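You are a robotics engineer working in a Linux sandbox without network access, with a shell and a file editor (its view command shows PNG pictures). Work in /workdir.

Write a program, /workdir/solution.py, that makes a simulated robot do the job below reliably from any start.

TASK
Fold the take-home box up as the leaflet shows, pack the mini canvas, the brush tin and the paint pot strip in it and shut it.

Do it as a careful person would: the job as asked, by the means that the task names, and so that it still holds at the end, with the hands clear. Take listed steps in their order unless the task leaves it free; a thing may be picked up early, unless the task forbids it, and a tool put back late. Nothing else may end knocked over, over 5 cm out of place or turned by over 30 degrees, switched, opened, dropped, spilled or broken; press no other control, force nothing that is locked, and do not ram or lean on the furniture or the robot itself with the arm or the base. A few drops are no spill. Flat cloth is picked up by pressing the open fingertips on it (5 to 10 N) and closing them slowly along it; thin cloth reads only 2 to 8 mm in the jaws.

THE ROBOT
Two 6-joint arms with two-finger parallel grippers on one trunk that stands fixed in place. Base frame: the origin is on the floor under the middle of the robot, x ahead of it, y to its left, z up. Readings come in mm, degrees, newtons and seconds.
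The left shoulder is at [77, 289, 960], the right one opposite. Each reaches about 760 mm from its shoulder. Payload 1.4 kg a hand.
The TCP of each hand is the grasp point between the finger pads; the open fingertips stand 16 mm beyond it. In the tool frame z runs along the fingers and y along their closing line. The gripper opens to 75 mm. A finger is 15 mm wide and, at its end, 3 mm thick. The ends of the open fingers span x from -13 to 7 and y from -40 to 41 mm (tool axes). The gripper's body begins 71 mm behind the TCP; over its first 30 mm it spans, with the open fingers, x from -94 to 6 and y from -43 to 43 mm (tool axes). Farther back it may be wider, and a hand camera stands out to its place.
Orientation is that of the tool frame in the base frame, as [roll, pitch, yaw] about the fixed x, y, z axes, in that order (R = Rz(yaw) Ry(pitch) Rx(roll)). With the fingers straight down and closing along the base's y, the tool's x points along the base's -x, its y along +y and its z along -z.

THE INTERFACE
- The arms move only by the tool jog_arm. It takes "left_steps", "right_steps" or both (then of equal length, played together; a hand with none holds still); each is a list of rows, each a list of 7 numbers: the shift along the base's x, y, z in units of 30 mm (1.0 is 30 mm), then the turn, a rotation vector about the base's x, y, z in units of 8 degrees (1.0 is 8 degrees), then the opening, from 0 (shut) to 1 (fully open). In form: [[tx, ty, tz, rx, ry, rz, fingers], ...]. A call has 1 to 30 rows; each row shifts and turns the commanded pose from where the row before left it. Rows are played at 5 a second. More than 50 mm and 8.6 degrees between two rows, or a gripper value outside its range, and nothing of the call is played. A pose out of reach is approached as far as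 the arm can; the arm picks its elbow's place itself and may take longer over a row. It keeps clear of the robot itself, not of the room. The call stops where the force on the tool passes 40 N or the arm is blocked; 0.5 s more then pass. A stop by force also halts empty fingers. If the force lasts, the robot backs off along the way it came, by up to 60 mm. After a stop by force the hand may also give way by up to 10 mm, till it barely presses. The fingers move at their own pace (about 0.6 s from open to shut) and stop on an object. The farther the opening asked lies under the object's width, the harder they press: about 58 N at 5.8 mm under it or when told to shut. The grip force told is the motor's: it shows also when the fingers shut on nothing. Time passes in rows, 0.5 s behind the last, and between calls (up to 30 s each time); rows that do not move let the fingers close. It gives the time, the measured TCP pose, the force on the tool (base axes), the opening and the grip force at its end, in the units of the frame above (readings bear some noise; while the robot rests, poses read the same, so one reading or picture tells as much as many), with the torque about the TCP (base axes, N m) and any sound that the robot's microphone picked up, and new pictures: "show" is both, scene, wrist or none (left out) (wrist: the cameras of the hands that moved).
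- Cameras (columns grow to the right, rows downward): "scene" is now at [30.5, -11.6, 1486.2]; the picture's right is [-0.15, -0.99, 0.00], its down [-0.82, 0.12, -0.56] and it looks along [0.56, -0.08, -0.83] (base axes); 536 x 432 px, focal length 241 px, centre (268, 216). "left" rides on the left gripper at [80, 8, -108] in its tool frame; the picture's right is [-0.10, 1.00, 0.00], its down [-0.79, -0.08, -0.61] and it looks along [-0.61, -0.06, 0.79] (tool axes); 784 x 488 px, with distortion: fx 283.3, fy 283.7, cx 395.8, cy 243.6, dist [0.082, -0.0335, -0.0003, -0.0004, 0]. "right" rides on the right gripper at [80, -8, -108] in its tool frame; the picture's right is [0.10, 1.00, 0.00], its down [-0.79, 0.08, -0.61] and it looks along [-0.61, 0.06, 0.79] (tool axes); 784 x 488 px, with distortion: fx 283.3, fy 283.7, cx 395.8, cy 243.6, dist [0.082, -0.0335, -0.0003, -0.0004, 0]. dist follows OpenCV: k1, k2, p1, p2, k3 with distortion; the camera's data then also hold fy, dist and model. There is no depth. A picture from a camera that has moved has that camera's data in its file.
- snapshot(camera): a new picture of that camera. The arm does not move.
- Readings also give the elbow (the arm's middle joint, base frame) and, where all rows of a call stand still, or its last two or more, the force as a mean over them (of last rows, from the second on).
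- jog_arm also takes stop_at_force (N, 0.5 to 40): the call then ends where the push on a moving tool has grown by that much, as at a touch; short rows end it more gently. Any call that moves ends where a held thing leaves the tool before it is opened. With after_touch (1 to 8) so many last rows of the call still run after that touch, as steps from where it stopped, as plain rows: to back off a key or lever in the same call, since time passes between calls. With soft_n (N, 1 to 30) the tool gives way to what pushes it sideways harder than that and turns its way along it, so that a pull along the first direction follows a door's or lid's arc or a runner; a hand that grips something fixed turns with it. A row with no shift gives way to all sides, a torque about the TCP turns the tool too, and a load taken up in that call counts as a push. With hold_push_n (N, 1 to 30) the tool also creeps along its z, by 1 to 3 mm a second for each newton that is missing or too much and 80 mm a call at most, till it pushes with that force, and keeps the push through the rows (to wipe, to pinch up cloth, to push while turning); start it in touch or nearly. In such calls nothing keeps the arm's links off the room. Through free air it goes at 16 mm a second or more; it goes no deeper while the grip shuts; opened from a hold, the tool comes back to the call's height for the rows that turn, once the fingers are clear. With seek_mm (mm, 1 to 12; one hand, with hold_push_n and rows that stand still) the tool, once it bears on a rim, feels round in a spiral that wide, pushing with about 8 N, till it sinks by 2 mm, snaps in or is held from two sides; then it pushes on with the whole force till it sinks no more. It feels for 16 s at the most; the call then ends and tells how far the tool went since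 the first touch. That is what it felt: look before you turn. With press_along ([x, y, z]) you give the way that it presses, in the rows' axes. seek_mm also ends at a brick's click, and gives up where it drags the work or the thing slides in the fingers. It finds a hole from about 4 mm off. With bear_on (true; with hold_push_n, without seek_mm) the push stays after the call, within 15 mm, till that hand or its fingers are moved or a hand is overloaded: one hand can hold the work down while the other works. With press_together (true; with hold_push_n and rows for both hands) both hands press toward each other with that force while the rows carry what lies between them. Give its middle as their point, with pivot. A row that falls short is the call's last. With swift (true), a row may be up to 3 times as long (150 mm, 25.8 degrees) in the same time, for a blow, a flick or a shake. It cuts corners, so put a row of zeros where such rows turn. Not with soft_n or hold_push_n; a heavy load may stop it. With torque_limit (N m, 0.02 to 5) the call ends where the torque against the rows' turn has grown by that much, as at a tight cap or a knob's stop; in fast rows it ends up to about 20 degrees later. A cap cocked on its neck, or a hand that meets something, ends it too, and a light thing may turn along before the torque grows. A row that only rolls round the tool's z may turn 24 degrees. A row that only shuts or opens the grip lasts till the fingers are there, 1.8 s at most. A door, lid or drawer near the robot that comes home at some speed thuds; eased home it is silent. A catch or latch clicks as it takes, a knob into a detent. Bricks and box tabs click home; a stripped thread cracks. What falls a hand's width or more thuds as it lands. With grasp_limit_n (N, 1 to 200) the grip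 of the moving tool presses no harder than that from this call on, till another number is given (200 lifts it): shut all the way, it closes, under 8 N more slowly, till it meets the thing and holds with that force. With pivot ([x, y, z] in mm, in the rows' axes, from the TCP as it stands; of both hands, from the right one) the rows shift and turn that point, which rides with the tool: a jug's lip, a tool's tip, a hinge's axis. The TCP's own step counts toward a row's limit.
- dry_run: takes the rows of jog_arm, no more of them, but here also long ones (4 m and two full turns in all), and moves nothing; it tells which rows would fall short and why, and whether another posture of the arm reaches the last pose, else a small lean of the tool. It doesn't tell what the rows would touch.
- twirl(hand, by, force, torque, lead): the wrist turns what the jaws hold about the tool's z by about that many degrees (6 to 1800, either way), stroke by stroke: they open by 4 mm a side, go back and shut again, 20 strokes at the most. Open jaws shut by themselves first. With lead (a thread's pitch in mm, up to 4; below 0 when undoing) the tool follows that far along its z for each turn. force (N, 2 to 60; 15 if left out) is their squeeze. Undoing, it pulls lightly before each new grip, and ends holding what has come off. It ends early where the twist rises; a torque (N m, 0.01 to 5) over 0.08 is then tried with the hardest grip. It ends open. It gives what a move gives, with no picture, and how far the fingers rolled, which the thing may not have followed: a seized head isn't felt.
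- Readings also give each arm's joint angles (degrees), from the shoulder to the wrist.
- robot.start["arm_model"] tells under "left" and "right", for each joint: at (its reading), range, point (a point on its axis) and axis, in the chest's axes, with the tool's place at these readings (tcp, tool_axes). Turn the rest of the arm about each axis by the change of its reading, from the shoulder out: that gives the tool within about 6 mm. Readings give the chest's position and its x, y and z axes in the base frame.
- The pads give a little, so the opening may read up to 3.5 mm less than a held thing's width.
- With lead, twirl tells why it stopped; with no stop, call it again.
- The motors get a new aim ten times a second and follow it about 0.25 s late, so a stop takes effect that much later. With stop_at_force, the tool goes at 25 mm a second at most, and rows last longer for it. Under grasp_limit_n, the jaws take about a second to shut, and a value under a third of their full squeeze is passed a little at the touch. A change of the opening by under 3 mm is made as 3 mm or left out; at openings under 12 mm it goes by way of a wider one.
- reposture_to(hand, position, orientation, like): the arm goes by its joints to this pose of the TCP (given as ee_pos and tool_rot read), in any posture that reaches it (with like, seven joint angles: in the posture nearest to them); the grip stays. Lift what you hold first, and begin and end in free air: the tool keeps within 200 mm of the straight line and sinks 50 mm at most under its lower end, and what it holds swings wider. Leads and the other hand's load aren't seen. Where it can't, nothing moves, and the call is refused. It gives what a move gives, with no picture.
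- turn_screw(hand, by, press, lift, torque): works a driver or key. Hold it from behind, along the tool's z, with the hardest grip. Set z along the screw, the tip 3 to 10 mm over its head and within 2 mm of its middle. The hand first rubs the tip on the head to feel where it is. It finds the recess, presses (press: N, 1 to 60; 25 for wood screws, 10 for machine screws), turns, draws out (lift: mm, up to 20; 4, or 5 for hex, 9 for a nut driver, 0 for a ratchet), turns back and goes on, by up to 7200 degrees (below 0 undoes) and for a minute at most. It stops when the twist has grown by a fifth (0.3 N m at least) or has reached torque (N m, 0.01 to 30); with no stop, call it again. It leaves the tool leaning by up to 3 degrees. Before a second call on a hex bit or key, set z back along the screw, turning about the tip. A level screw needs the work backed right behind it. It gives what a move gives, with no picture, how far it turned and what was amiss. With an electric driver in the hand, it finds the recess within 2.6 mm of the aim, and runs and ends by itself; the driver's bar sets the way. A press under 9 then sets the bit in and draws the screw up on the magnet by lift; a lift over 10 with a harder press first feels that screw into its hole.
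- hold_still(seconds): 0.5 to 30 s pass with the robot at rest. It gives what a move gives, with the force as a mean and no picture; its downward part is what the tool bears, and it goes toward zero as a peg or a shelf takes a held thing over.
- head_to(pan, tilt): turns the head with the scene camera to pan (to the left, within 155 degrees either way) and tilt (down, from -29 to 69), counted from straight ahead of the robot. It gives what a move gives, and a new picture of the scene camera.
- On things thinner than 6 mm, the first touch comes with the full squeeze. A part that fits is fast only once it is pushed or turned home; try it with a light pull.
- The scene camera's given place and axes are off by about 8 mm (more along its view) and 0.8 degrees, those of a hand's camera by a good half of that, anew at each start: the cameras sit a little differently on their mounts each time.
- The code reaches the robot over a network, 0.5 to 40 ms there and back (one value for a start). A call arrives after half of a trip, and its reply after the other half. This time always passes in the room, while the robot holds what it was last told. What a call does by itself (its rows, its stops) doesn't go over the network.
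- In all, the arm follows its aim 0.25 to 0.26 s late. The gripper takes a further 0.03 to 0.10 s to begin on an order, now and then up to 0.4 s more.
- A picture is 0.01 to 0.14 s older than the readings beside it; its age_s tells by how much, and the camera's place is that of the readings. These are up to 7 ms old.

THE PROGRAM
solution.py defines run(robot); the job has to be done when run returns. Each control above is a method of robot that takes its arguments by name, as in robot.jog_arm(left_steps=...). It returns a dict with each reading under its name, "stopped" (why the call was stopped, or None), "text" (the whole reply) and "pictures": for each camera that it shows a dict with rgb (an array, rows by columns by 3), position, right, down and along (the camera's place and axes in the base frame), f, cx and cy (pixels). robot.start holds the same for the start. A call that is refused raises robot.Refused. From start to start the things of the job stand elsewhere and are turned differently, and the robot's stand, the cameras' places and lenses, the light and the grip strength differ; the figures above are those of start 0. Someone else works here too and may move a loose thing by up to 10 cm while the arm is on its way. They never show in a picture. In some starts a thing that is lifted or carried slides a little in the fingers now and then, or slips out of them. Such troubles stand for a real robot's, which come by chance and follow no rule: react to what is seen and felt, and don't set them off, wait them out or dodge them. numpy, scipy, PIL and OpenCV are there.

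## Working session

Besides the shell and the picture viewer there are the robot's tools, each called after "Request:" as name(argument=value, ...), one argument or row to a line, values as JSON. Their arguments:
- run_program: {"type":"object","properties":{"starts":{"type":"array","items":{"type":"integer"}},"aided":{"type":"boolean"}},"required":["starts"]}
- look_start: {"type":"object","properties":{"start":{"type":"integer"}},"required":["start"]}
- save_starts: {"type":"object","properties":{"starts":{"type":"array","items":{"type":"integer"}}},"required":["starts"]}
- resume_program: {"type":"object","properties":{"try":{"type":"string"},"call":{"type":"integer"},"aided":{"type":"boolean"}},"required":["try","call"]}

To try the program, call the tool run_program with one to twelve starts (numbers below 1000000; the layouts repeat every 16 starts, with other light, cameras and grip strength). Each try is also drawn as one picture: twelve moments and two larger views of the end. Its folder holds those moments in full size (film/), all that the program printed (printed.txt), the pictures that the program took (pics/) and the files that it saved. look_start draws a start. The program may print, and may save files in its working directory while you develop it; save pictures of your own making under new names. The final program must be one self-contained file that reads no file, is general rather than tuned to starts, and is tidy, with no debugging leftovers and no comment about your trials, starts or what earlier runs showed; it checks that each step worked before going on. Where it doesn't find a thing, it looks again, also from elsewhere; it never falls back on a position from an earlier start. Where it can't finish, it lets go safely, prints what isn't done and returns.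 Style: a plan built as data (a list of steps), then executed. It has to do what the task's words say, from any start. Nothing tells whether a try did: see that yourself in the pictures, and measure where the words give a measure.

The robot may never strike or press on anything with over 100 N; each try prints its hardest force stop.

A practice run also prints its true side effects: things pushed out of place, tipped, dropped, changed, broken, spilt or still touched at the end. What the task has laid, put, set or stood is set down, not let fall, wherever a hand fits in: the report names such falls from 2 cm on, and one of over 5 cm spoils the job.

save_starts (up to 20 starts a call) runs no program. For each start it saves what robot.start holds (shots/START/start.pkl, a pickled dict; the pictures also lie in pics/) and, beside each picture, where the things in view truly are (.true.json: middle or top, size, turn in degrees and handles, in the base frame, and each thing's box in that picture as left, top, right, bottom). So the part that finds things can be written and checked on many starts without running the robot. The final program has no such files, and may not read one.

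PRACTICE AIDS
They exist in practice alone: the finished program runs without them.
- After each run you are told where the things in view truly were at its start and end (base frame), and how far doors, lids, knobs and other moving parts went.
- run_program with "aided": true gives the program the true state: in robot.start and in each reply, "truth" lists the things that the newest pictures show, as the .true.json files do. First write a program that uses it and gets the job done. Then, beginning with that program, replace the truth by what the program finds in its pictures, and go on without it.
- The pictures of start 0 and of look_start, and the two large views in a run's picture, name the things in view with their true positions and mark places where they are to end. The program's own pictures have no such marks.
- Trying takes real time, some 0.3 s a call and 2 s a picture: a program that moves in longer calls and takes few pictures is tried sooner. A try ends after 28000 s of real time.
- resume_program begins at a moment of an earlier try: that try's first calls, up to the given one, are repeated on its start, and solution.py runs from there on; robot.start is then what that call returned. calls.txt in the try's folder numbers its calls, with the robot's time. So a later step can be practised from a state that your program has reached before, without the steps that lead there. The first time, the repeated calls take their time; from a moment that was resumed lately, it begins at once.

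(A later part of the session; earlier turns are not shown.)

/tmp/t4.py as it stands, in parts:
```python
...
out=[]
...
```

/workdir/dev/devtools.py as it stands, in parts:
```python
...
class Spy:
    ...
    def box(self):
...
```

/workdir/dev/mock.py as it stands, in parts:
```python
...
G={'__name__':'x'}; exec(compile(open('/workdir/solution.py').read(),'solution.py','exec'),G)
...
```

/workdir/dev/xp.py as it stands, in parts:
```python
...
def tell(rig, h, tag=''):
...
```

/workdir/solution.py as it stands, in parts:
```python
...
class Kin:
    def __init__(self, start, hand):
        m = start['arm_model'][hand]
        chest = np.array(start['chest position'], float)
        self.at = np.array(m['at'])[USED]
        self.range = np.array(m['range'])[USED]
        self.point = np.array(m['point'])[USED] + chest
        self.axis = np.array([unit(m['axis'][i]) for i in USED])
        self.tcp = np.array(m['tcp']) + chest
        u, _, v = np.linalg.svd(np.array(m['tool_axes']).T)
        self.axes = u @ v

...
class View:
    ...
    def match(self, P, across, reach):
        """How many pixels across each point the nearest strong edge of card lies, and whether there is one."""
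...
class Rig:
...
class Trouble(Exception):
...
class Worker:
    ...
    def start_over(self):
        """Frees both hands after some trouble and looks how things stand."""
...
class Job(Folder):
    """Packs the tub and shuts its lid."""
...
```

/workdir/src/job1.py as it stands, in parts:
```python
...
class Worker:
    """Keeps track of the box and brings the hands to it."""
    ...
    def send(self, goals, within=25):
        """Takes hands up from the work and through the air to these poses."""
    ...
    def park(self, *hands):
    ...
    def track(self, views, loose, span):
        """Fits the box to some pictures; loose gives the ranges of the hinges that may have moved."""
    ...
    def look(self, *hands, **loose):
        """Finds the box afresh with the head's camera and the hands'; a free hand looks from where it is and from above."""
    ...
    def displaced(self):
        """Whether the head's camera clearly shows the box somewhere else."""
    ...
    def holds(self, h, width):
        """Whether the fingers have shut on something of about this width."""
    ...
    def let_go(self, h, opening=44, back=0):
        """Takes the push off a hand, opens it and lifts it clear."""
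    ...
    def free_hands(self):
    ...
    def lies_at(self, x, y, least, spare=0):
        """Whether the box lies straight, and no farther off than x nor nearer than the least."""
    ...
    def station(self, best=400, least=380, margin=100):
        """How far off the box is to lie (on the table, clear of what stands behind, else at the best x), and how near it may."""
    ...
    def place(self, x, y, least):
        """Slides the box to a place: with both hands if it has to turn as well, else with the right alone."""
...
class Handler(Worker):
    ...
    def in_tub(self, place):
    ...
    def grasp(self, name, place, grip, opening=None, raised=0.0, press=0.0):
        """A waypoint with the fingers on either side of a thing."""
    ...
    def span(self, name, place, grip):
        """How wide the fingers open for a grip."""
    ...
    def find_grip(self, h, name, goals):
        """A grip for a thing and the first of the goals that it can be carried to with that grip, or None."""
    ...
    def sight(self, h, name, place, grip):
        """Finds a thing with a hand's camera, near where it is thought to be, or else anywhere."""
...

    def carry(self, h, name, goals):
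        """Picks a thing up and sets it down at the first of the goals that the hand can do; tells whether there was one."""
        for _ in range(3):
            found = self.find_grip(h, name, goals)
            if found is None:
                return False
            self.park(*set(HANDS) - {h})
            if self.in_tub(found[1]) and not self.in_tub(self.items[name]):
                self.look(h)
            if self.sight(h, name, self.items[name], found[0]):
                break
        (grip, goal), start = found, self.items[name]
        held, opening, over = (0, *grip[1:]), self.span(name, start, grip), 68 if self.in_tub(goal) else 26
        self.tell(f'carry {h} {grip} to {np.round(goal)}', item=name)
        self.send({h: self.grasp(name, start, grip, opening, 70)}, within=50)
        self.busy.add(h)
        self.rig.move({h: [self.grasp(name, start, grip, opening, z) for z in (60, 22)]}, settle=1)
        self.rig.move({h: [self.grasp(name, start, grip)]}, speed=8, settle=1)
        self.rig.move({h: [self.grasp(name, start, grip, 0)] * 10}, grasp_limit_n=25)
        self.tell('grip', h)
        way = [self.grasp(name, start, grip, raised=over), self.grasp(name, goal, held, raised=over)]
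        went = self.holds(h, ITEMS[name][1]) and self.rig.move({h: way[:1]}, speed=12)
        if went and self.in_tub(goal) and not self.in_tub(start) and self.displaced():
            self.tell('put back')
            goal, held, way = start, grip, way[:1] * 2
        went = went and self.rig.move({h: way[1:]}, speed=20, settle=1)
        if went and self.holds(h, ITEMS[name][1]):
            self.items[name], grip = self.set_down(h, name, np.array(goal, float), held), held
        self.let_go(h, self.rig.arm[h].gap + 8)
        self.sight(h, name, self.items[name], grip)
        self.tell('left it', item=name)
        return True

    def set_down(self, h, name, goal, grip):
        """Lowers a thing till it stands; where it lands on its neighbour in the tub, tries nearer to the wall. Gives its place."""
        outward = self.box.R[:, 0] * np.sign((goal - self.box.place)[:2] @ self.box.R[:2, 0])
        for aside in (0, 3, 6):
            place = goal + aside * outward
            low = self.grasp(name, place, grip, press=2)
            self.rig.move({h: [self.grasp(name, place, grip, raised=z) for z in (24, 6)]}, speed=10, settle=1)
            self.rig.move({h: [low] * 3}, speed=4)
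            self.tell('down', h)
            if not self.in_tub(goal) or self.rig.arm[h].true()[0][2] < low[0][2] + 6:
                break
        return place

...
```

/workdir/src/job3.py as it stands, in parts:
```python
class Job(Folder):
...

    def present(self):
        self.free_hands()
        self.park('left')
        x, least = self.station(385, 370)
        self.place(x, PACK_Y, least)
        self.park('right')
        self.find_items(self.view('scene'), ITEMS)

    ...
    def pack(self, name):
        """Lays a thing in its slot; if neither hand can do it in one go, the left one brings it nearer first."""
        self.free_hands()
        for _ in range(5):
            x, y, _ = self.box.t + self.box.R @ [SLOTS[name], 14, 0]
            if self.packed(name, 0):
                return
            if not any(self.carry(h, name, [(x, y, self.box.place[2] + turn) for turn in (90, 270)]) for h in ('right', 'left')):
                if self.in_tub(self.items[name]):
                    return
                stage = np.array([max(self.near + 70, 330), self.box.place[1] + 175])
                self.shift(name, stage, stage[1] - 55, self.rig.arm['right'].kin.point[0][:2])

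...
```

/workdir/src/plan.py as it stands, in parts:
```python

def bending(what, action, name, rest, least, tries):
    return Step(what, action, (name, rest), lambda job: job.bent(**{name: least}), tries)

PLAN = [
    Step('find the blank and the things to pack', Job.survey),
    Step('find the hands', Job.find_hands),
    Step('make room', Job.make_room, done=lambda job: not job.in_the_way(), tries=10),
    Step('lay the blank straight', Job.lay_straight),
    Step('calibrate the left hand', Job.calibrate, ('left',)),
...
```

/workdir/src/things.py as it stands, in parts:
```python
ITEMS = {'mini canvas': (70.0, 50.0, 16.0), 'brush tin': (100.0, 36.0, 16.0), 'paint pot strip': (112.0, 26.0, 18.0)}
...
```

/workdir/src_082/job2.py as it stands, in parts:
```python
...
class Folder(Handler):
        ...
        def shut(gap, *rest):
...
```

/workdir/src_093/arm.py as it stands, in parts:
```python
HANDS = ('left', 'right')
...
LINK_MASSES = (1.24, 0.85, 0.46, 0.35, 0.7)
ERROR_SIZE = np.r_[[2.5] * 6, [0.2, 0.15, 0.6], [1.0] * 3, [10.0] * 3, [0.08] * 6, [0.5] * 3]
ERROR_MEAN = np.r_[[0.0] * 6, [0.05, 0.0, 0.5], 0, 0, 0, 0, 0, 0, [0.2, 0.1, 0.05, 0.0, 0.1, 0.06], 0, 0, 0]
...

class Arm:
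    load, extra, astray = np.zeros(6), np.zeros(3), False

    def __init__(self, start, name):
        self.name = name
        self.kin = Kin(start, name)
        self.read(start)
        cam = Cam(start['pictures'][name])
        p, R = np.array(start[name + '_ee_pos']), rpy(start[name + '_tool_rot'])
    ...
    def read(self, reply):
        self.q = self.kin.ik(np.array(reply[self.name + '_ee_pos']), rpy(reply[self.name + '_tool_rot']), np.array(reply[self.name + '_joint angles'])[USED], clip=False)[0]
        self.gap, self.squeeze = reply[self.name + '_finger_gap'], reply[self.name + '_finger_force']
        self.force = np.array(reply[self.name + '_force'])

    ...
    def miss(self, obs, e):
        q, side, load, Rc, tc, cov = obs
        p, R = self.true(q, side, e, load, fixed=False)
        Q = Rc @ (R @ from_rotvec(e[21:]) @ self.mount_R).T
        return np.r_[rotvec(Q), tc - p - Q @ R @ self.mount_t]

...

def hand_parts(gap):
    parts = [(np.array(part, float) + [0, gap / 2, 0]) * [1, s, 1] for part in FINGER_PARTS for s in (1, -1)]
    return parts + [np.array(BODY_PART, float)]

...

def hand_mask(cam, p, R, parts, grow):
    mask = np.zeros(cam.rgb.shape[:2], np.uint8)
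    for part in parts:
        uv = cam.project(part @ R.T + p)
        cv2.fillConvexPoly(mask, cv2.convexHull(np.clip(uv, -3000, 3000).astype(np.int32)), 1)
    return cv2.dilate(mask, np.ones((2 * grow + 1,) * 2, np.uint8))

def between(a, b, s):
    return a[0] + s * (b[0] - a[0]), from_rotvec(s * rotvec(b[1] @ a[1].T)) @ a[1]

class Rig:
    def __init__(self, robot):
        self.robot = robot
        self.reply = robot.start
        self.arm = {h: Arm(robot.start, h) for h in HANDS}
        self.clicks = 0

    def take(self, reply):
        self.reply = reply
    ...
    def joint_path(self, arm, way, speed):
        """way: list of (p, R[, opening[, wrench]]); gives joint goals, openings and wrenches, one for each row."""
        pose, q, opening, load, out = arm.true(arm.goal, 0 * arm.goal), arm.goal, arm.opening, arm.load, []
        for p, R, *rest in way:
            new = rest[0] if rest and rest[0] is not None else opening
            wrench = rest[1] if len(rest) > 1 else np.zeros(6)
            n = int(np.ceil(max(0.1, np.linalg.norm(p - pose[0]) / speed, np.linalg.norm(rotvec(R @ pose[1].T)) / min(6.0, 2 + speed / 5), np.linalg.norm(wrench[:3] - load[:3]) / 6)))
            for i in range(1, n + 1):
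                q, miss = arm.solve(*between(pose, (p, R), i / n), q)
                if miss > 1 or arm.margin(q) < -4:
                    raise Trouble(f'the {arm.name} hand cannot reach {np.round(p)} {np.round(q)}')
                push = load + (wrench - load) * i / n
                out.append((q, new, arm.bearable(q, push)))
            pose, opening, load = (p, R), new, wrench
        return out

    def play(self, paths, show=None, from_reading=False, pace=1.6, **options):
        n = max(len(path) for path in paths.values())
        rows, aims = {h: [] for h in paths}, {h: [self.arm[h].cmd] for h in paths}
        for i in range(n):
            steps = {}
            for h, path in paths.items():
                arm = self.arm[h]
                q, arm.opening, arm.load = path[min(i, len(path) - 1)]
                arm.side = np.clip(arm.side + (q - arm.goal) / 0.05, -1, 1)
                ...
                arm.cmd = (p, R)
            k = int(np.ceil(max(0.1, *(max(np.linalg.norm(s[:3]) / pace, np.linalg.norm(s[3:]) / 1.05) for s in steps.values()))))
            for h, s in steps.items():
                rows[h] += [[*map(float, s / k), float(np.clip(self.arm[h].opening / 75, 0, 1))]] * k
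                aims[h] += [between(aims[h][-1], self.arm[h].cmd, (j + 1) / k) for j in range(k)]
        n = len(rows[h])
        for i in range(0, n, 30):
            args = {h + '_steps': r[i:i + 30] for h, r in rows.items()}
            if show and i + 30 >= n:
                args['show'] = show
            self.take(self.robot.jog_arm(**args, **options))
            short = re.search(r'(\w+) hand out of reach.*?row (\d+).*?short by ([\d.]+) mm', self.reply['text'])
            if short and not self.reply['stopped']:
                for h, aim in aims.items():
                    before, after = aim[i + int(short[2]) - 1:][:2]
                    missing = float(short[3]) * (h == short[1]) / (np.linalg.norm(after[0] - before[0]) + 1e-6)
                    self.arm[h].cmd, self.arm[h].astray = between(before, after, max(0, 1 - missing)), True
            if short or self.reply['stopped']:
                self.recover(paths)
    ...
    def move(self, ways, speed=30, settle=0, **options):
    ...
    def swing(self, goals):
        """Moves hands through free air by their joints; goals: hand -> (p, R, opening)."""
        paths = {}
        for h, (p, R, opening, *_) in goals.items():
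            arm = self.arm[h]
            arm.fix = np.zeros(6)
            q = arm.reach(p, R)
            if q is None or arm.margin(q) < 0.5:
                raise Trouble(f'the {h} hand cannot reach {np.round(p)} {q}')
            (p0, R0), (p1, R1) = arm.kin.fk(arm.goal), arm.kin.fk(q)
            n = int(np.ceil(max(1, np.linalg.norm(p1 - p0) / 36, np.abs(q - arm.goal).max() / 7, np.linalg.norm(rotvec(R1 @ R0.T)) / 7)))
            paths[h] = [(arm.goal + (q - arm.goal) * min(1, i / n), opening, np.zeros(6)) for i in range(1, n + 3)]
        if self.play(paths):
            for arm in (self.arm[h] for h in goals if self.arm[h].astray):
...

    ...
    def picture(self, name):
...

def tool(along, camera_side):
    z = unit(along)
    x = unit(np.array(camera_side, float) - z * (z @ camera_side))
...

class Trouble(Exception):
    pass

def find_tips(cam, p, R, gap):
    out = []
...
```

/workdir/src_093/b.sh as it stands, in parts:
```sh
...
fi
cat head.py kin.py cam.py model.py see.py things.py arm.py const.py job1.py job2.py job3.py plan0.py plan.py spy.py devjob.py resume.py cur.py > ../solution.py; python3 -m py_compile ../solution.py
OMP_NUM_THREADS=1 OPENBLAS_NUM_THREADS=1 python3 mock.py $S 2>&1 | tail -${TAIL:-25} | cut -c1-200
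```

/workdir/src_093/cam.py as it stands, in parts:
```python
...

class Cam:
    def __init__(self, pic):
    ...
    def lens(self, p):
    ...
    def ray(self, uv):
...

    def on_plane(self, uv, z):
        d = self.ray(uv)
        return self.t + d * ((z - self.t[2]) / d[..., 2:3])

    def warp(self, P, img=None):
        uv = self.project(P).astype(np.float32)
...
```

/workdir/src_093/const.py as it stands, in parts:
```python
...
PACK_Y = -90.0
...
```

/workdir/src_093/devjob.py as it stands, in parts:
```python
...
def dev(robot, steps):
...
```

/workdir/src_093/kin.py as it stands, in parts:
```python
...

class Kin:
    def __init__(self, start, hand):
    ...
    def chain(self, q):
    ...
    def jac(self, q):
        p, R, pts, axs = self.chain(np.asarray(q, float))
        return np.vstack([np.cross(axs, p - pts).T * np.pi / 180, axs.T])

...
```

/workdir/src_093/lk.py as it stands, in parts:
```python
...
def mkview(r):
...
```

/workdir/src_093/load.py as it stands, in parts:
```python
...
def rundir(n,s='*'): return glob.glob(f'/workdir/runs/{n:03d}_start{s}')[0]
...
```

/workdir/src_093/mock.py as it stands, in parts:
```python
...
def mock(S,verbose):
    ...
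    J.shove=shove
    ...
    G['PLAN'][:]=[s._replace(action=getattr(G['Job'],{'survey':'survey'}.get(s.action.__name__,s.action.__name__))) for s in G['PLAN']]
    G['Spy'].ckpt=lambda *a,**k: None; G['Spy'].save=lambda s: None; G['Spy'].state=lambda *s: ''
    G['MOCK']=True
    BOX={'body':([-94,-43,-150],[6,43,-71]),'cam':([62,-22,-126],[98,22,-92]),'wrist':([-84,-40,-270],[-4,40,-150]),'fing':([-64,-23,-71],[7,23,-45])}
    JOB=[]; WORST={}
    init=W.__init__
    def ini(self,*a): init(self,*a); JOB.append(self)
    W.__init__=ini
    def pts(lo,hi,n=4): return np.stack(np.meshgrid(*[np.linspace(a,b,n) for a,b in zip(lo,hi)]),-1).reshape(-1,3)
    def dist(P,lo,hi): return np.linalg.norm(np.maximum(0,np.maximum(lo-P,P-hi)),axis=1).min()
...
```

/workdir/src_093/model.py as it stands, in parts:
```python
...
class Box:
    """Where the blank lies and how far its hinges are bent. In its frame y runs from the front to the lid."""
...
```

```bash
cd /workdir/src; python3 - <<'E'
def sub(f,a,b,n=1):
    s=open(f).read(); assert s.count(a)>=1,(f,a); open(f,'w').write(s.replace(a,b,n))
s=open('job1.py').read()
a=s.index("    def carry(self"); b=s.index("    def set_down(self")
s=s[:a]+'''    def carry(self, h, name, goals):
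        """Picks a thing up and sets it down at the first of the goals that the hand can do; tells whether there was one."""
        for _ in range(3):
            found = self.find_grip(h, name, goals)
            if found is None:
                return False
            self.park(*set(HANDS) - {h})
            packing, tub = self.in_tub(found[1]) and not self.in_tub(self.items[name]), self.box.t
            if packing:
                self.look(h)
            if np.linalg.norm(self.box.t - tub) > 6:
                return True
            if self.sight(h, name, self.items[name], found[0]):
                break
        (grip, goal), start = found, self.items[name]
        held, over = (0, *grip[1:]), 68 if self.in_tub(goal) else 26
        self.tell(f'carry {h} {grip} to {np.round(goal)}', item=name)
        self.seize(h, name, grip)
        if self.convey(h, name, self.grasp(name, start, grip, raised=over), speed=12):
            if packing and self.displaced():
                goal, held = start, grip
            if self.convey(h, name, self.grasp(name, goal, held, raised=over), speed=20, settle=1):
                self.items[name], grip = self.set_down(h, name, np.array(goal, float), held), held
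        self.let_go(h, self.rig.arm[h].gap + 8)
        self.sight(h, name, self.items[name], grip)
        self.tell('left it', item=name)
        return True

    def seize(self, h, name, grip):
        """Shuts the fingers on a thing. A rolled hand rests its lower fingertip on the table, lest the other pass over the thing."""
        at, press = partial(self.grasp, name, self.items[name], grip), 2.5 * bool(grip[2])
        opening = self.span(name, self.items[name], grip)
        self.send({h: at(opening, 70)}, within=50)
        self.busy.add(h)
        self.rig.move({h: [at(opening, 60), at(opening, 22)]}, settle=3)
        self.rig.move({h: [at()]}, speed=8, settle=1)
        self.rig.move({h: [at(press=press)] * 3 + [at(0, press=press)] * 10}, grasp_limit_n=25)
        self.tell('grip', h)

    def convey(self, h, name, pose, **options):
        """Moves a thing on, also after a stop; tells whether it is still in the fingers."""
        for _ in range(3):
            if not self.holds(h, ITEMS[name][1]) or self.rig.move({h: [pose]}, **options):
                break
        return self.holds(h, ITEMS[name][1])

'''+s[b:]
open('job1.py','w').write(s)
sub('job3.py',"""    def present(self):
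        self.free_hands()
        self.park('left')
        x, least = self.station(385, 370)
        self.place(x, PACK_Y, least)
""","""    def pack_place(self):
        x, least = self.station(385, 370)
        return x, PACK_Y, least

    def present(self):
        \"\"\"Lays the tub where both hands reach into it, and finds the things afresh.\"\"\"
        self.free_hands()
        self.park('left')
        self.place(*self.pack_place())
""")
sub('job3.py',"""        for _ in range(5):
            x, y, _ = self.box.t""","""        for _ in range(5):
            if not any(map(self.in_tub, self.items.values())) and not self.lies_at(*self.pack_place(), 15):
                self.present()
            x, y, _ = self.box.t""")
sub('job3.py',"for h in ('right', 'left')):","for h in HANDS):")
sub('arm.py',"def play(self, paths, show=None, from_reading","def play(self, paths, from_reading")
sub('arm.py',"""            if show and i + 30 >= n:
                args['show'] = show
""","")
E
grep -n "show=" *.py; cat > /tmp/t.py <<'E'
exec(open('lk.py').read())
import time
from multiprocessing import Pool
def one(s):
    d=rundir(93,s); L=pickle.load(open(d+'/looks.pkl','rb'))
    n0,n1=(pickle.load(open(d+f'/ck_{k}.pkl','rb'))['n'] for k in (22,25)); out=[]
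    for r in L:
        if r['kind']=='view' and r['name']=='scene' and n0<=r['n']<=n1:
            w=Worker(type('R',(),dict(clicks=2))); w.box=Box(*r['prior']['place'],r['prior']['angle']); w.tell=lambda *a,**k: None
            t=time.time(); fit=w.track([mkview(r)],{},120)
            out.append(f"{fit.hits[0]}/{fit.share[0]:.2f}/{np.linalg.norm(fit.box.t-w.box.t):.0f}")
    return s,out[:9],round(time.time()-t,1)
for o in Pool(2).map(one,[80,81,82,85,89,90,91,92]): print(o)
E
OMP_NUM_THREADS=1 python3 /tmp/t.py; cat > /tmp/body.py <<'E'
CAP = 1950
def run(robot):
    dev(robot, PLAN)
E
time S="0 14 3 4" FAST=1 ./b.sh - < /tmp/body.py
```

```text
(80, ['489/0.80/1', '484/0.80/1', '494/0.81/0', '492/0.81/0', '491/0.81/0', '496/0.82/0', '485/0.81/0'], 0.6)
(81, ['483/0.79/0', '492/0.81/0', '507/0.83/0', '505/0.83/0', '521/0.86/0', '517/0.85/0', '536/0.88/0'], 0.7)
(82, ['471/0.79/1', '478/0.80/0', '483/0.81/0', '383/0.82/1', '372/0.79/1', '381/0.82/0', '395/0.83/0', '366/0.81/4'], 0.7)
(85, ['508/0.84/0', '515/0.85/0', '515/0.85/0', '518/0.85/0', '507/0.85/0', '380/0.86/1', '388/0.86/1', '395/0.85/2', '387/0.86/1'], 0.7)
(89, ['519/0.85/1', '518/0.85/1', '523/0.86/0', '516/0.85/0', '474/0.85/1', '507/0.85/0', '496/0.84/0'], 0.5)
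(90, ['495/0.81/0', '500/0.82/0', '508/0.83/0', '391/0.82/1', '396/0.83/0', '397/0.83/1', '403/0.82/0', '391/0.82/1'], 0.7)
(91, ['505/0.83/1', '358/0.81/1', '495/0.82/0', '425/0.80/48', '428/0.80/1', '419/0.81/2', '291/0.79/3', '427/0.78/3', '302/0.77/1'], 0.8)
(92, ['501/0.84/0', '500/0.83/0', '495/0.83/1', '499/0.84/0', '497/0.83/0', '494/0.83/0', '494/0.83/0'], 0.8)
  File "solution.py", line 2301, in dev
    perform(job, step)
    ~~~~~~~^^^^^^^^^^^
  File "solution.py", line 2131, in perform
    step.action(job, *step.args)
    ~~~~~~~~~~~^^^^^^^^^^^^^^^^^
  File "solution.py", line 1948, in pack
    if not any(self.carry(h, name, [(x, y, self.box.place[2] + turn) for turn in (90, 270)]) for h in HANDS):
           ~~~^^^^^^^^^^^^^^^^^^^^^^^^^^^^^^^^^^^^^^^^^^^^^^^^^^^^^^^^^^^^^^^^^^^^^^^^^^^^^^^^^^^^^^^^^^^^^^
  File "solution.py", line 1948, in <genexpr>
               ~~~~~~~~~~^^^^^^^^^^^^^^^^^^^^^^^^^^^^^^^^^^^^^^^^^^^^^^^^^^^^^^^^^^^^^^^^^^^
  File "solution.py", line 1370, in carry
    if packing and self.displaced():
                   ~~~~~~~~~~~~~~^^
  File "solution.py", line 1119, in displaced
    fit = self.track([self.view('scene')], {}, 120)
  File "solution.py", line 1018, in track
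    box.place += search_place(box, views, known, span, span / 3.5)
                 ~~~~~~~~~~~~^^^^^^^^^^^^^^^^^^^^^^^^^^^^^^^^^^^^^
  File "solution.py", line 325, in search_place
    _, P, across = view.edges(box, chosen)
                   ^^^^^^^^^^
AttributeError: type object 'V' has no attribute 'edges'
FAILED pack the brush tin: AttributeError("type object 'V' has no attribute 'edges'") [] t=0
mock 4: sim 927s cpu 12.5s
real	0m25.630s
user	0m45.901s
sys	0m0.221s
```

```bash
cd /workdir/src; cat > tidy.py <<'E'
import re, ast
HEAD = '''"""Folds the take-home box, packs the canvas, the tin and the paint strip in it, and shuts it.

The job is the list PLAN at the end of this file. Each step has a check that rests on what the cameras,
the fingers or the microphone tell, and is tried again until that check passes.
Lengths are in mm, angles in degrees, forces in N. In the box's frame, N is the side near the robot and F the far one.
"""
import re
from collections import namedtuple
from contextlib import suppress
from copy import deepcopy
from functools import cache, partial
from itertools import product

import cv2
import numpy as np
from scipy.spatial import ConvexHull
from scipy.spatial.transform import Rotation as Rot
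'''
PARTS = [('Geometry and kinematics', 'kin cam'), ('The box', 'model'), ('Seeing the box', 'see'), ('Seeing the things and the table', 'things'),
         ('The arms', 'arm'), ('The work', 'const job1 job2 job3'), ('The plan', 'plan1 plan run')]
out = HEAD
for title, names in PARTS:
    out += f'\n# ---- {title} ----\n'
    for n in names.split():
        lines = [l for l in open(n + '.py').read().split('\n')
                 if not re.match(r'(import|from) ', l) and not re.match(r'\s*(self|job)\.tell\(', l) and '# DEV' not in l]
        out += '\n' + '\n'.join(lines).strip('\n') + '\n'
out = re.sub(r'\n\n+(?=(def |class |# ---- ))', '\n\n\n', out)
tree = ast.parse(out); lines = out.split('\n')
for a, b in reversed(list(zip(tree.body, tree.body[1:]))):
    if isinstance(a, (ast.FunctionDef, ast.ClassDef)) and not isinstance(b, (ast.FunctionDef, ast.ClassDef)):
        k = a.end_lineno
        while lines[k] == '': del lines[k]
        lines[k:k] = ['', '']
out = '\n'.join(lines)
open('../solution.py', 'w').write(out)
tree = ast.parse(out)
loads = {n.id for n in ast.walk(tree) if isinstance(n, ast.Name) and isinstance(n.ctx, ast.Load)}
attrs = {n.attr for n in ast.walk(tree) if isinstance(n, ast.Attribute) and isinstance(n.ctx, ast.Load)}
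for n in ast.walk(tree):
    if isinstance(n, (ast.FunctionDef, ast.ClassDef)) and n.name not in loads | attrs | {'run', '__init__'}: print('unused def', n.name)
    if isinstance(n, ast.Attribute) and isinstance(n.ctx, ast.Store) and n.attr not in attrs: print('unused attr', n.attr)
    if isinstance(n, ast.FunctionDef):
        used = {m.id for m in ast.walk(n) if isinstance(m, ast.Name) and isinstance(m.ctx, ast.Load)}
        bad = ({m.id for m in ast.walk(n) if isinstance(m, ast.Name) and isinstance(m.ctx, ast.Store)} | {a.arg for a in n.args.args}) - used - {'_', 'self'}
        if bad: print('unused in', n.name, bad)
for n in tree.body:
    if isinstance(n, ast.Assign):
        for m in ast.walk(n):
            if isinstance(m, ast.Name) and isinstance(m.ctx, ast.Store) and m.id not in loads: print('unused const', m.id)
import builtins
names = {n.id for n in ast.walk(tree) if isinstance(n, ast.Name) and isinstance(n.ctx, ast.Store)} | {n.name for n in ast.walk(tree) if isinstance(n, (ast.FunctionDef, ast.ClassDef, ast.ExceptHandler))} | {n.arg for n in ast.walk(tree) if isinstance(n, ast.arg)} | {a.asname or a.name for n in ast.walk(tree) if isinstance(n, (ast.Import, ast.ImportFrom)) for a in n.names}
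print('undefined', loads - names - set(dir(builtins)))
stored = {n.attr for n in ast.walk(tree) if isinstance(n, ast.Attribute) and isinstance(n.ctx, ast.Store)} | names
print('self.? ', {n.attr for n in ast.walk(tree) if isinstance(n, ast.Attribute) and isinstance(n.value, ast.Name) and n.value.id in ('self', 'job', 'Job')} - stored)
print('no doc', [n.name for n in ast.walk(tree) if isinstance(n, ast.ClassDef) and not ast.get_docstring(n)], [n.name for n in tree.body if isinstance(n, ast.FunctionDef) and not ast.get_docstring(n)])
print(len(lines), 'lines')
E
cat > plan1.py <<'E'
Step = namedtuple('Step', 'what action args done tries', defaults=((), None, 3))

def perform(job, step):
    """Tries a step until its check passes. A step without a check raises Trouble itself if it fails."""
    reason = 'it did not come out right'
    for _ in range(step.tries):
        if step.done and step.done(job):
            return
        try:
            step.action(job, *step.args)
            if not step.done:
                return
        except Exception as trouble:
            reason = str(trouble)
            print(f'Trying again to {step.what}: {reason}')
            with suppress(Trouble):
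                job.start_over()
    if not (step.done and step.done(job)):
        raise Trouble(reason)
E
cat > run.py <<'E'
def run(robot):
    """Works through the plan; where a step can't be done, lets go and tells what is left."""
    job = Job(Rig(robot))
    for k, step in enumerate(PLAN):
        try:
            perform(job, step)
        except Exception as trouble:
            with suppress(Exception):
                job.free_hands()
                job.park(*HANDS)
            print(f'Could not {step.what}: {trouble}')
            print('Not done: ' + '; '.join(left.what for left in PLAN[k:]))
            return
    print('The box is folded, packed and shut.')
E
python3 tidy.py
```

```text
unused in search_place {'row'}
unused in jac {'R'}
unused def on_plane
unused in miss {'cov'}
unused attr force
undefined set()
self.?  set()
no doc ['Kin', 'Cam', 'Arm', 'Rig', 'Trouble'] ['unit', 'rot', 'rpy', 'rotvec', 'from_rotvec', 'mirrored', 'on_panels', 'grown', 'blurred', 'footprint', 'hand_parts', 'hand_mask', 'between', 'tool', 'find_tips', 'sin', 'cos', 'bending']
2221 lines
```

```bash
cd /workdir/src; python3 - <<'E'
def sub(f,a,b,n=1):
    s=open(f).read(); assert s.count(a)>=1,(f,a); open(f,'w').write(s.replace(a,b,n))
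def doc(f,head,text,ind='    '):
    sub(f,head+'\n',head+'\n'+ind+'"""'+text+'"""\n'+('\n' if head.startswith('class') else ''))
sub('cam.py','''    def on_plane(self, uv, z):
        d = self.ray(uv)
        return self.t + d * ((z - self.t[2]) / d[..., 2:3])

''','')
sub('arm.py','q, side, load, Rc, tc, cov = obs','q, side, load, Rc, tc, _ = obs')
sub('arm.py',"self.force = np.array(reply[self.name + '_force'])","self.force = np.array(reply[self.name + '_force'])  # DEV")
sub('kin.py',"p, R, pts, axs = self.chain(np.asarray(q, float))","p, _, pts, axs = self.chain(np.asarray(q, float))")
sub('arm.py'," {np.round(p)} {np.round(q)}')"," {np.round(p)}')")
sub('arm.py'," {np.round(p)} {q}')"," {np.round(p)}')")
doc('kin.py','class Kin:',"An arm's kinematics, as the robot's own model gives them.")
doc('cam.py','class Cam:',"A picture with its camera's pose and lens.")
doc('arm.py','class Arm:',"A soft arm: where its hand truly is (learnt from pictures), and how far its aim must lead against friction and load.")
doc('arm.py','class Rig:',"Plays motions on both arms and keeps their readings.")
sub('arm.py','class Trouble(Exception):\n    pass','class Trouble(Exception):\n    """Something did not go as planned."""')
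doc('arm.py','def hand_parts(gap):',"The corners of the hand's convex parts, in the tool frame.")
doc('arm.py','def hand_mask(cam, p, R, parts, grow):',"The pixels that a hand covers in a picture.")
doc('arm.py','def between(a, b, s):',"The pose a share s of the way from a to b.")
doc('arm.py','def tool(along, camera_side):',"The tool's orientation from the fingers' direction and the side on which its camera is.")
doc('arm.py','def find_tips(cam, p, R, gap):',"A hand camera's place in the tool frame, from where the open fingertips show in its picture; or None.")
doc('plan.py','def bending(what, action, name, rest, least, tries):',"A step that aims a hinge at its rest angle and is done once the cameras show at least the least.")
sub('arm.py',"ERROR_SIZE =","# An arm's errors: joint offsets (6), sag under its weight (3), base tilt (3) and shift (3), play (6), camera tilt (3).\nERROR_SIZE =")
sub('plan1.py',"with suppress(Trouble):","with suppress(Exception):")
sub('mock.py',"    G['Spy'].ckpt=","    G.setdefault('Spy',type('S',(),{})); W.displaced=lambda self: False\n    G['Spy'].ckpt=")
sub('mock.py',"    G['MOCK']=True\n","    G['MOCK']=True\n    if os.environ.get('MOVE'):\n        D=[1]\n        def disp(self):\n            return bool(D and D.pop())\n        W.displaced=disp\n")
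E
python3 tidy.py; grep -n "#" ../solution.py | cut -c1-150; time FAST=1 MOVE=1 OMP_NUM_THREADS=1 OPENBLAS_NUM_THREADS=1 python3 mock.py 0 14 3 4 2 6 2>&1 | tail -30 | cut -c1-200
```

```text
unused in search_place {'row'}
undefined set()
self.?  set()
no doc [] ['unit', 'rot', 'rpy', 'rotvec', 'from_rotvec', 'mirrored', 'on_panels', 'grown', 'blurred', 'footprint', 'sin', 'cos']
2231 lines
20:# ---- Geometry and kinematics ----
146:# ---- The box ----
235:# ---- Seeing the box ----
237:GLARE = 0.3  # pixels by which a bright face spreads over its edge
494:# ---- Seeing the things and the table ----
575:    blank = cv2.morphologyEx(card, cv2.MORPH_OPEN, np.ones((5, 5), np.uint8)) > 0.5  # without the table's rim, which looks like card
588:# ---- The arms ----
593:# An arm's errors: joint offsets (6), sag under its weight (3), base tilt (3) and shift (3), play (6), camera tilt (3).
972:# ---- The work ----
975:# Where the hands look at the flat blank from: place in its frame, outward tilt, roll.
983:# Panels that are creased against the table: a point on the hinge, way out from it, width, and places along it for the fingers.
989:# Where the box lies for that: its best x, its least x, and how far it keeps in from the table's edge.
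992:# Where the things go in the box (x in its frame).
994:# Ways to grip a thing, the plainest first: askew to it, pitched along it, rolled, the hand's way round.
2159:# ---- The plan ----
   shoved brush tin
The box is folded, packed and shut.
mock 0: sim 1355s cpu 18.9s
   shoved brush tin
   shoved paint pot strip
The box is folded, packed and shut.
mock 14: sim 1355s cpu 20.5s
The box is folded, packed and shut.
mock 3: sim 1156s cpu 9.4s
The box is folded, packed and shut.
mock 4: sim 1155s cpu 14.5s
   shoved paint pot strip
The box is folded, packed and shut.
mock 2: sim 1301s cpu 14.0s
The box is folded, packed and shut.
mock 6: sim 1175s cpu 9.8s
real	0m45.304s
user	1m27.255s
sys	0m0.109s
```

```bash
cd /workdir/runs; for d in *_start*; do s=${d##*start}; m=$((s%16)); if [ $m = 8 -o $m = 13 -o $m = 15 ]; then echo $d $(ls $d | tr '\n' ' ' | cut -c1-80) $(tail -n 1 $d/printed.txt 2>/dev/null | cut -c1-100); fi; done | tail; ls ../shots | tr '\n' ' '; cd ../src; time FAST=1 OMP_NUM_THREADS=1 OPENBLAS_NUM_THREADS=1 python3 mock.py 1 5 7 9 10 11 12 8 2>&1 | tail -30 | cut -c1-200; tail -75 ../solution.py
```

```text
084_start24 ck_10.pkl ck_11.pkl ck_12.pkl ck_13.pkl ck_14.pkl ck_15.pkl ck_16.pkl ck_17.pkl
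084_start29 ck_10.pkl ck_11.pkl ck_12.pkl ck_13.pkl ck_14.pkl ck_15.pkl ck_16.pkl ck_17.pkl
084_start31 ck_10.pkl ck_11.pkl ck_12.pkl ck_13.pkl ck_14.pkl ck_15.pkl ck_16.pkl ck_17.pkl
090_start56 ck_10.pkl ck_11.pkl ck_12.pkl ck_13.pkl ck_14.pkl ck_15.pkl ck_16.pkl ck_17.pkl
0 1 10 11 12 13 14 15 2 3 4 5 52 56 59 6 61 63 7 8 9 The box is folded, packed and shut.
mock 1: sim 1156s cpu 10.9s
The box is folded, packed and shut.
mock 5: sim 1137s cpu 9.1s
The box is folded, packed and shut.
mock 7: sim 1168s cpu 9.1s
The box is folded, packed and shut.
mock 9: sim 1148s cpu 9.3s
The box is folded, packed and shut.
mock 10: sim 1121s cpu 12.6s
The box is folded, packed and shut.
mock 11: sim 1174s cpu 9.9s
The box is folded, packed and shut.
mock 12: sim 1147s cpu 10.9s
The box is folded, packed and shut.
mock 8: sim 1151s cpu 9.6s
        return all(self.box.angle[name] > angle for name, angle in least.items())


# ---- The plan ----

Step = namedtuple('Step', 'what action args done tries', defaults=((), None, 3))


def perform(job, step):
    """Tries a step until its check passes. A step without a check raises Trouble itself if it fails."""
    reason = 'it did not come out right'
    for _ in range(step.tries):
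        if step.done and step.done(job):
            return
        try:
            step.action(job, *step.args)
            if not step.done:
                return
        except Exception as trouble:
            reason = str(trouble)
            print(f'Trying again to {step.what}: {reason}')
            with suppress(Exception):
                job.start_over()
    if not (step.done and step.done(job)):
        raise Trouble(reason)


def bending(what, action, name, rest, least, tries):
    """A step that aims a hinge at its rest angle and is done once the cameras show at least the least."""
    return Step(what, action, (name, rest), lambda job: job.bent(**{name: least}), tries)


PLAN = [
    Step('find the blank and the things to pack', Job.survey),
    Step('find the hands', Job.find_hands),
    Step('make room', Job.make_room, done=lambda job: not job.in_the_way(), tries=10),
    Step('lay the blank straight', Job.lay_straight),
    Step('calibrate the left hand', Job.calibrate, ('left',)),
    Step('calibrate the right hand', Job.calibrate, ('right',)),
    bending('fold the far side up', Job.crease, 'sideF', 75, 68, 9),
    bending('fold the near side up', Job.crease, 'sideN', 75, 68, 9),
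    bending('turn the near back ear in', Job.tuck, 'bearN', 95, 78, 6),
    bending('turn the far back ear in', Job.tuck, 'bearF', 95, 78, 6),
    bending('turn the far front ear in', Job.tuck, 'fearF', 84, 68, 6),
    bending('turn the near front ear in', Job.tuck, 'fearN', 82, 68, 6),
    Step('crease the wall top', Job.bend_top, done=lambda job: job.bent(top=27), tries=4),
    Step('fold the front wall up and roll it over the ears till the tabs click', Job.close_front, done=Job.fast, tries=5),
    bending('fold the flap in', Job.crease, 'flap', 70, 63, 9),
    bending('fold the far wing up', Job.crease, 'wingF', 80, 64, 9),
    bending('fold the far wing in', Job.fold_over, 'wingF', 95, 87, 5),
    bending('fold the near wing up', Job.crease, 'wingN', 80, 64, 9),
    bending('fold the near wing in', Job.fold_over, 'wingN', 95, 87, 5),
    bending('keep the near back ear in', Job.tuck, 'bearN', 96, 88, 4),
    bending('keep the far back ear in', Job.tuck, 'bearF', 96, 88, 4),
    Step('bring the tub within reach of both hands', Job.present),
    *(Step(f'pack the {name}', Job.pack, (name,), lambda job, name=name: job.packed(name), 5) for name in SLOTS),
    Step('fold the back wall up', Job.raise_lid, done=lambda job: job.bent(back=18)),
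    Step('shut the lid', Job.shut_lid, done=lambda job: job.lid_home and job.lid_angle() > 174, tries=4),
]


def run(robot):
    """Works through the plan; where a step can't be done, lets go and tells what is left."""
    job = Job(Rig(robot))
    for k, step in enumerate(PLAN):
        try:
            perform(job, step)
        except Exception as trouble:
            with suppress(Exception):
                job.free_hands()
                job.park(*HANDS)
            print(f'Could not {step.what}: {trouble}')
            print('Not done: ' + '; '.join(left.what for left in PLAN[k:]))
            return
    print('The box is folded, packed and shut.')
real	0m41.735s
user	1m22.055s
sys	0m0.109s
```

```bash
cd /workdir/runs; for d in 084_start24 084_start29 084_start31 090_start56; do echo "## $d: $(ls $d | grep -v ck_ | tr '\n' ' ') $(ls $d | grep -c ck_)"; ls $d | grep ck_ | sed 's/ck_//; s/.pkl//' | sort -n | tr '\n' ' '; echo; tail -n 4 $d/log.txt 2>/dev/null | cut -c1-150; done; for d in 090_start57 092_start69 092_start76 092_start78; do echo "## $d: $(ls $d | grep -v ck_ | tr '\n' ' ')";  ls $d | grep ck_ | sed 's/ck_//; s/.pkl//' | sort -n | tr '\n' ' '; echo; done; ls -d *_start* | awk -F_start '{print $2%16}' | sort -n | uniq -c | tr '\n' ';'
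```

```text
## 084_start24: pics printed.txt solution.py  16
u 3 4 5 6 7 8 9 10 11 12 13 14 15 16 17 
## 084_start29: pics printed.txt solution.py  16
u 3 4 5 6 7 8 9 10 11 12 13 14 15 16 17 
## 084_start31: pics printed.txt solution.py  26
l u 3 4 5 6 7 8 9 10 11 12 13 14 15 16 17 18 19 20 21 22 23 24 25 26 
## 090_start56: pics printed.txt solution.py  22
u 3 4 5 6 7 8 9 10 11 12 13 14 15 16 17 18 19 20 21 22 23 
## 090_start57: pics printed.txt solution.py 
u 3 4 5 6 7 8 9 10 11 12 13 14 15 16 17 
## 092_start69: pics printed.txt solution.py 
l u 3 4 5 6 7 8 9 10 11 12 13 14 15 16 17 18 19 20 21 22 23 24 25 26 
## 092_start76: pics printed.txt solution.py 
u 3 4 5 6 7 8 9 10 11 12 13 14 15 16 17 18 19 20 21 
## 092_start78: pics printed.txt solution.py 
u 3 4 5 6 7 8 9 10 11 12 13 14 15 16 17 
     13 0;     10 1;      9 2;     80 3;      5 4;     11 5;      8 6;      5 7;      2 8;      7 9;      6 10;      6 11;      6 12;      1 13;     11 14;      1 15;
```

```bash
cd /workdir; cp -r src src_094; cp solution.py src_094/solution_tidy.py; python3 -m py_compile solution.py && grep -cE "tell\(|DEV|pickle|truth|open\(" solution.py
```

```text
0
```

Request:
run_program(
  starts=[96,97,98,100,101,102,103,105,106,107,108,110],
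)

```text
start 96: the program ran to its end; ended at 2648 s after 1492 calls; force stops 2, the hardest at 40 N; side effects: none; picture: runs/094_start96/film.png
truly, at the start (base frame, mm): take-home box middle [492.0, -295.0, 731.0], turned 171.0 degrees; mini canvas middle [486.0, 188.0, 738.0], turned 136.0 degrees; take-home box inside top [492.0, -296.0, 733.0], turned 171.0 degrees; brush tin middle [636.0, -44.0, 738.0], turned -51.0 degrees; paint pot strip middle [495.0, 9.0, 739.0], turned -96.0 degrees; take-home box right front ear middle [399.0, -161.0, 731.0], turned to -0.0 degrees (shut 90.0, open 0.0); take-home box right side middle [380.0, -277.0, 731.0], turned to -0.0 degrees (shut 90.0, open 0.0); take-home box front wall middle [511.0, -178.0, 731.0], turned to -0.0 degrees (shut 90.0, open 0.0); take-home box wall top middle [516.0, -148.0, 731.0], turned to -0.0 degrees (shut 90.0, open 0.0); take-home box inner wall middle [520.0, -119.0, 731.0], turned to -0.0 degrees (shut 90.0, open 0.0); take-home box right back ear middle [362.0, -393.0, 731.0], turned to 0.0 degrees (shut 90.0, open 0.0); take-home box back wall middle [473.0, -411.0, 731.0], turned to -0.0 degrees (shut 90.0, open 0.0); take-home box left front ear middle [622.0, -196.0, 731.0], turned to -0.0 degrees (shut 90.0, open 0.0); take-home box left side middle [604.0, -313.0, 731.0], turned to -0.0 degrees (shut 90.0, open 0.0); take-home box right lid wing middle [353.0, -510.0, 731.0], turned to 0.0 degrees (shut 90.0, open 0.0); take-home box left back ear middle [585.0, -429.0, 731.0], turned to 0.0 degrees (shut 90.0, open 0.0)
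truly, at the end (base frame, mm): take-home box wall top middle [447.0, -20.0, 785.0], turned to 81.0 degrees (shut 90.0, open 0.0); take-home box front wall middle [447.0, -17.0, 758.0], turned to 89.5 degrees (shut 90.0, open 0.0); take-home box inner wall middle [448.0, -24.0, 759.0], turned to 98.1 degrees (shut 90.0, open 0.0); take-home box lid flap middle [448.0, -29.0, 756.0], turned to 85.5 degrees (shut 90.0, open 0.0); take-home box lid middle [456.0, -116.0, 781.0], turned to 94.4 degrees (shut 90.0, open 0.0); take-home box right side middle [369.0, -116.0, 758.0], turned to 89.8 degrees (shut 90.0, open 0.0); take-home box right lid wing middle [376.0, -120.0, 760.0], turned to 96.1 degrees (shut 90.0, open 0.0); take-home box right back ear middle [405.0, -202.0, 758.0], turned to 89.5 degrees (shut 90.0, open 0.0); take-home box left side middle [541.0, -101.0, 758.0], turned to 89.7 degrees (shut 90.0, open 0.0); take-home box back wall middle [463.0, -201.0, 758.0], turned to 87.8 degrees (shut 90.0, open 0.0)
truly, parts that move: take-home box right front ear turns from 90 (shut) to 0 (open) degrees: -0 at the start, -0 to 144.4 on the way, 89.6 at the end; take-home box right side turns from 90 (shut) to 0 (open) degrees: -0 at the start, -0 to 125.9 on the way, 89.8 at the end; take-home box front wall turns from 90 (shut) to 0 (open) degrees: -0 at the start, -3.1 to 94.7 on the way, 89.5 at the end; take-home box wall top turns from 90 (shut) to 0 (open) degrees: -0 at the start, -0.2 to 98.6 on the way, 81 at the end; take-home box inner wall turns from 90 (shut) to 0 (open) degrees: -0 at the start, -0 to 108.9 on the way, 98.1 at the end; take-home box right back ear turns from 90 (shut) to 0 (open) degrees: 0 at the start, 0 to 162.9 on the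 way, 89.5 at the end; take-home box back wall turns from 90 (shut) to 0 (open) degrees: -0 at the start, -1.4 to 90.6 on the way, 87.8 at the end; take-home box left front ear turns from 90 (shut) to 0 (open) degrees: -0 at the start, -1.2 to 147.5 on the way, 89.6 at the end
The box is folded, packed and shut.

start 97: the program ran to its end; ended at 1626 s after 900 calls; force stops 1, the hardest at 40 N; side effects: none; picture: runs/094_start97/film.png
truly, at the start (base frame, mm): take-home box middle [472.0, -267.0, 731.0], turned -175.0 degrees; mini canvas middle [437.0, 260.0, 738.0], turned -158.0 degrees; take-home box inside top [472.0, -269.0, 733.0], turned -175.0 degrees; brush tin middle [569.0, 20.0, 738.0], turned -160.0 degrees; paint pot strip middle [434.0, 66.0, 739.0], turned -140.0 degrees; take-home box right front ear middle [350.0, -159.0, 731.0], turned to -0.0 degrees (shut 90.0, open 0.0); take-home box right side middle [359.0, -276.0, 731.0], turned to 0.0 degrees (shut 90.0, open 0.0); take-home box front wall middle [462.0, -149.0, 731.0], turned to -0.0 degrees (shut 90.0, open 0.0); take-home box wall top middle [460.0, -120.0, 731.0], turned to -0.0 degrees (shut 90.0, open 0.0); take-home box inner wall middle [458.0, -90.0, 731.0], turned to -0.0 degrees (shut 90.0, open 0.0); take-home box right back ear middle [369.0, -394.0, 731.0], turned to 0.0 degrees (shut 90.0, open 0.0); take-home box left front ear middle [575.0, -141.0, 731.0], turned to -0.0 degrees (shut 90.0, open 0.0); take-home box back wall middle [482.0, -385.0, 731.0], turned to -0.0 degrees (shut 90.0, open 0.0); take-home box left side middle [585.0, -258.0, 731.0], turned to 0.0 degrees (shut 90.0, open 0.0); take-home box left back ear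 middle [594.0, -375.0, 731.0], turned to 0.0 degrees (shut 90.0, open 0.0); take-home box right lid wing middle [389.0, -510.0, 731.0], turned to 0.0 degrees (shut 90.0, open 0.0)
truly, at the end (base frame, mm): take-home box middle [399.0, -105.0, 731.0], turned -175.0 degrees; take-home box wall top middle [391.0, -17.0, 785.0], turned to 80.0 degrees (shut 90.0, open 0.0); take-home box front wall middle [391.0, -14.0, 758.0], turned to 89.6 degrees (shut 90.0, open 0.0); take-home box inner wall middle [392.0, -21.0, 760.0], turned to 99.1 degrees (shut 90.0, open 0.0); take-home box lid flap middle [392.0, -26.0, 756.0], turned to 85.5 degrees (shut 90.0, open 0.0); take-home box right back ear middle [350.0, -199.0, 758.0], turned to 89.8 degrees (shut 90.0, open 0.0); take-home box lid middle [400.0, -112.0, 781.0], turned to 94.4 degrees (shut 90.0, open 0.0); take-home box right side middle [313.0, -113.0, 758.0], turned to 89.7 degrees (shut 90.0, open 0.0); take-home box right lid wing middle [321.0, -117.0, 760.0], turned to 97.5 degrees (shut 90.0, open 0.0); take-home box back wall middle [408.0, -198.0, 758.0], turned to 87.8 degrees (shut 90.0, open 0.0); take-home box left side middle [485.0, -98.0, 758.0], turned to 89.7 degrees (shut 90.0, open 0.0)
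truly, parts that move: take-home box right front ear turns from 90 (shut) to 0 (open) degrees: -0 at the start, -0 to 145.9 on the way, 89.6 at the end; take-home box right side turns from 90 (shut) to 0 (open) degrees: 0 at the start, 0 to 127.2 on the way, 89.7 at the end; take-home box front wall turns from 90 (shut) to 0 (open) degrees: -0 at the start, -2.9 to 95.8 on the way, 89.6 at the end; take-home box wall top turns from 90 (shut) to 0 (open) degrees: -0 at the start, -0.3 to 98.5 on the way, 80 at the end; take-home box inner wall turns from 90 (shut) to 0 (open) degrees: -0 at the start, -0 to 110.6 on the way, 99.1 at the end; take-home box right back ear turns from 90 (shut) to 0 (open) degrees: 0 at the start, 0 to 160.1 on the way, 89.8 at the end; take-home box left front ear turns from 90 (shut) to 0 (open) degrees: -0 at the start, -0.4 to 147.5 on the way, 89.6 at the end; take-home box back wall turns from 90 (shut) to 0 (open) degrees: -0 at the start, -1.5 to 90.5 on the way, 87.8 at the end
The box is folded, packed and shut.

start 98: the program ran to its end; ended at 1927 s after 1094 calls; force stops 2, the hardest at 40 N; side effects: none; picture: runs/094_start98/film.png
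truly, at the start (base frame, mm): take-home box middle [540.0, -190.0, 731.0], turned 153.0 degrees; mini canvas middle [454.0, 171.0, 738.0], turned -39.0 degrees; take-home box inside top [539.0, -191.0, 733.0], turned 153.0 degrees; brush tin middle [565.0, 235.0, 738.0], turned -8.0 degrees; paint pot strip middle [616.0, 61.0, 739.0], turned 130.0 degrees; take-home box right side middle [439.0, -138.0, 731.0], turned to 0.0 degrees (shut 90.0, open 0.0); take-home box right back ear middle [385.0, -243.0, 731.0], turned to 0.0 degrees (shut 90.0, open 0.0); take-home box right front ear middle [493.0, -34.0, 731.0], turned to -0.0 degrees (shut 90.0, open 0.0); take-home box back wall middle [486.0, -295.0, 731.0], turned to -0.0 degrees (shut 90.0, open 0.0); take-home box right lid wing middle [341.0, -352.0, 731.0], turned to 0.0 degrees (shut 90.0, open 0.0); take-home box lid middle [434.0, -396.0, 731.0], turned to 0.0 degrees (shut 90.0, open 0.0); take-home box front wall middle [593.0, -84.0, 731.0], turned to -0.0 degrees (shut 90.0, open 0.0); take-home box wall top middle [607.0, -58.0, 731.0], turned to -0.0 degrees (shut 90.0, open 0.0); take-home box inner wall middle [620.0, -32.0, 731.0], turned to -0.0 degrees (shut 90.0, open 0.0); take-home box left side middle [640.0, -241.0, 731.0], turned to -0.0 degrees (shut 90.0, open 0.0); take-home box left back ear middle [586.0, -346.0, 731.0], turned to 0.0 degrees (shut 90.0, open 0.0)
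truly, at the end (base frame, mm): take-home box wall top middle [443.0, -12.0, 785.0], turned to 83.7 degrees (shut 90.0, open 0.0); take-home box front wall middle [443.0, -9.0, 758.0], turned to 89.5 degrees (shut 90.0, open 0.0); take-home box inner wall middle [444.0, -16.0, 759.0], turned to 95.5 degrees (shut 90.0, open 0.0); take-home box lid flap middle [444.0, -20.0, 756.0], turned to 85.4 degrees (shut 90.0, open 0.0); take-home box lid middle [447.0, -107.0, 781.0], turned to 94.4 degrees (shut 90.0, open 0.0); take-home box right side middle [360.0, -104.0, 758.0], turned to 89.7 degrees (shut 90.0, open 0.0); take-home box right lid wing middle [367.0, -108.0, 760.0], turned to 94.5 degrees (shut 90.0, open 0.0); take-home box right back ear middle [393.0, -191.0, 758.0], turned to 89.7 degrees (shut 90.0, open 0.0); take-home box back wall middle [450.0, -193.0, 758.0], turned to 87.8 degrees (shut 90.0, open 0.0); take-home box left side middle [533.0, -97.0, 758.0], turned to 89.7 degrees (shut 90.0, open 0.0)
truly, parts that move: take-home box right side turns from 90 (shut) to 0 (open) degrees: 0 at the start, 0 to 136.4 on the way, 89.7 at the end; take-home box right back ear turns from 90 (shut) to 0 (open) degrees: 0 at the start, -3.7 to 161.9 on the way, 89.7 at the end; take-home box right front ear turns from 90 (shut) to 0 (open) degrees: -0 at the start, -3.8 to 146.5 on the way, 89.6 at the end; take-home box back wall turns from 90 (shut) to 0 (open) degrees: -0 at the start, -2.2 to 90.6 on the way, 87.8 at the end; take-home box right lid wing turns from 90 (shut) to 0 (open) degrees: 0 at the start, -0.1 to 162.2 on the way, 94.5 at the end; take-home box lid turns from 90 (shut) to 0 (open) degrees: 0 at the start, -1 to 94.4 on the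 way, 94.4 at the end; take-home box front wall turns from 90 (shut) to 0 (open) degrees: -0 at the start, -5 to 93.1 on the way, 89.5 at the end; take-home box wall top turns from 90 (shut) to 0 (open) degrees: -0 at the start, -0.3 to 98.4 on the way, 83.7 at the end
The box is folded, packed and shut.

start 100: the program ran to its end; ended at 1394 s after 782 calls; force stops 0; side effects: none; picture: runs/094_start100/film.png
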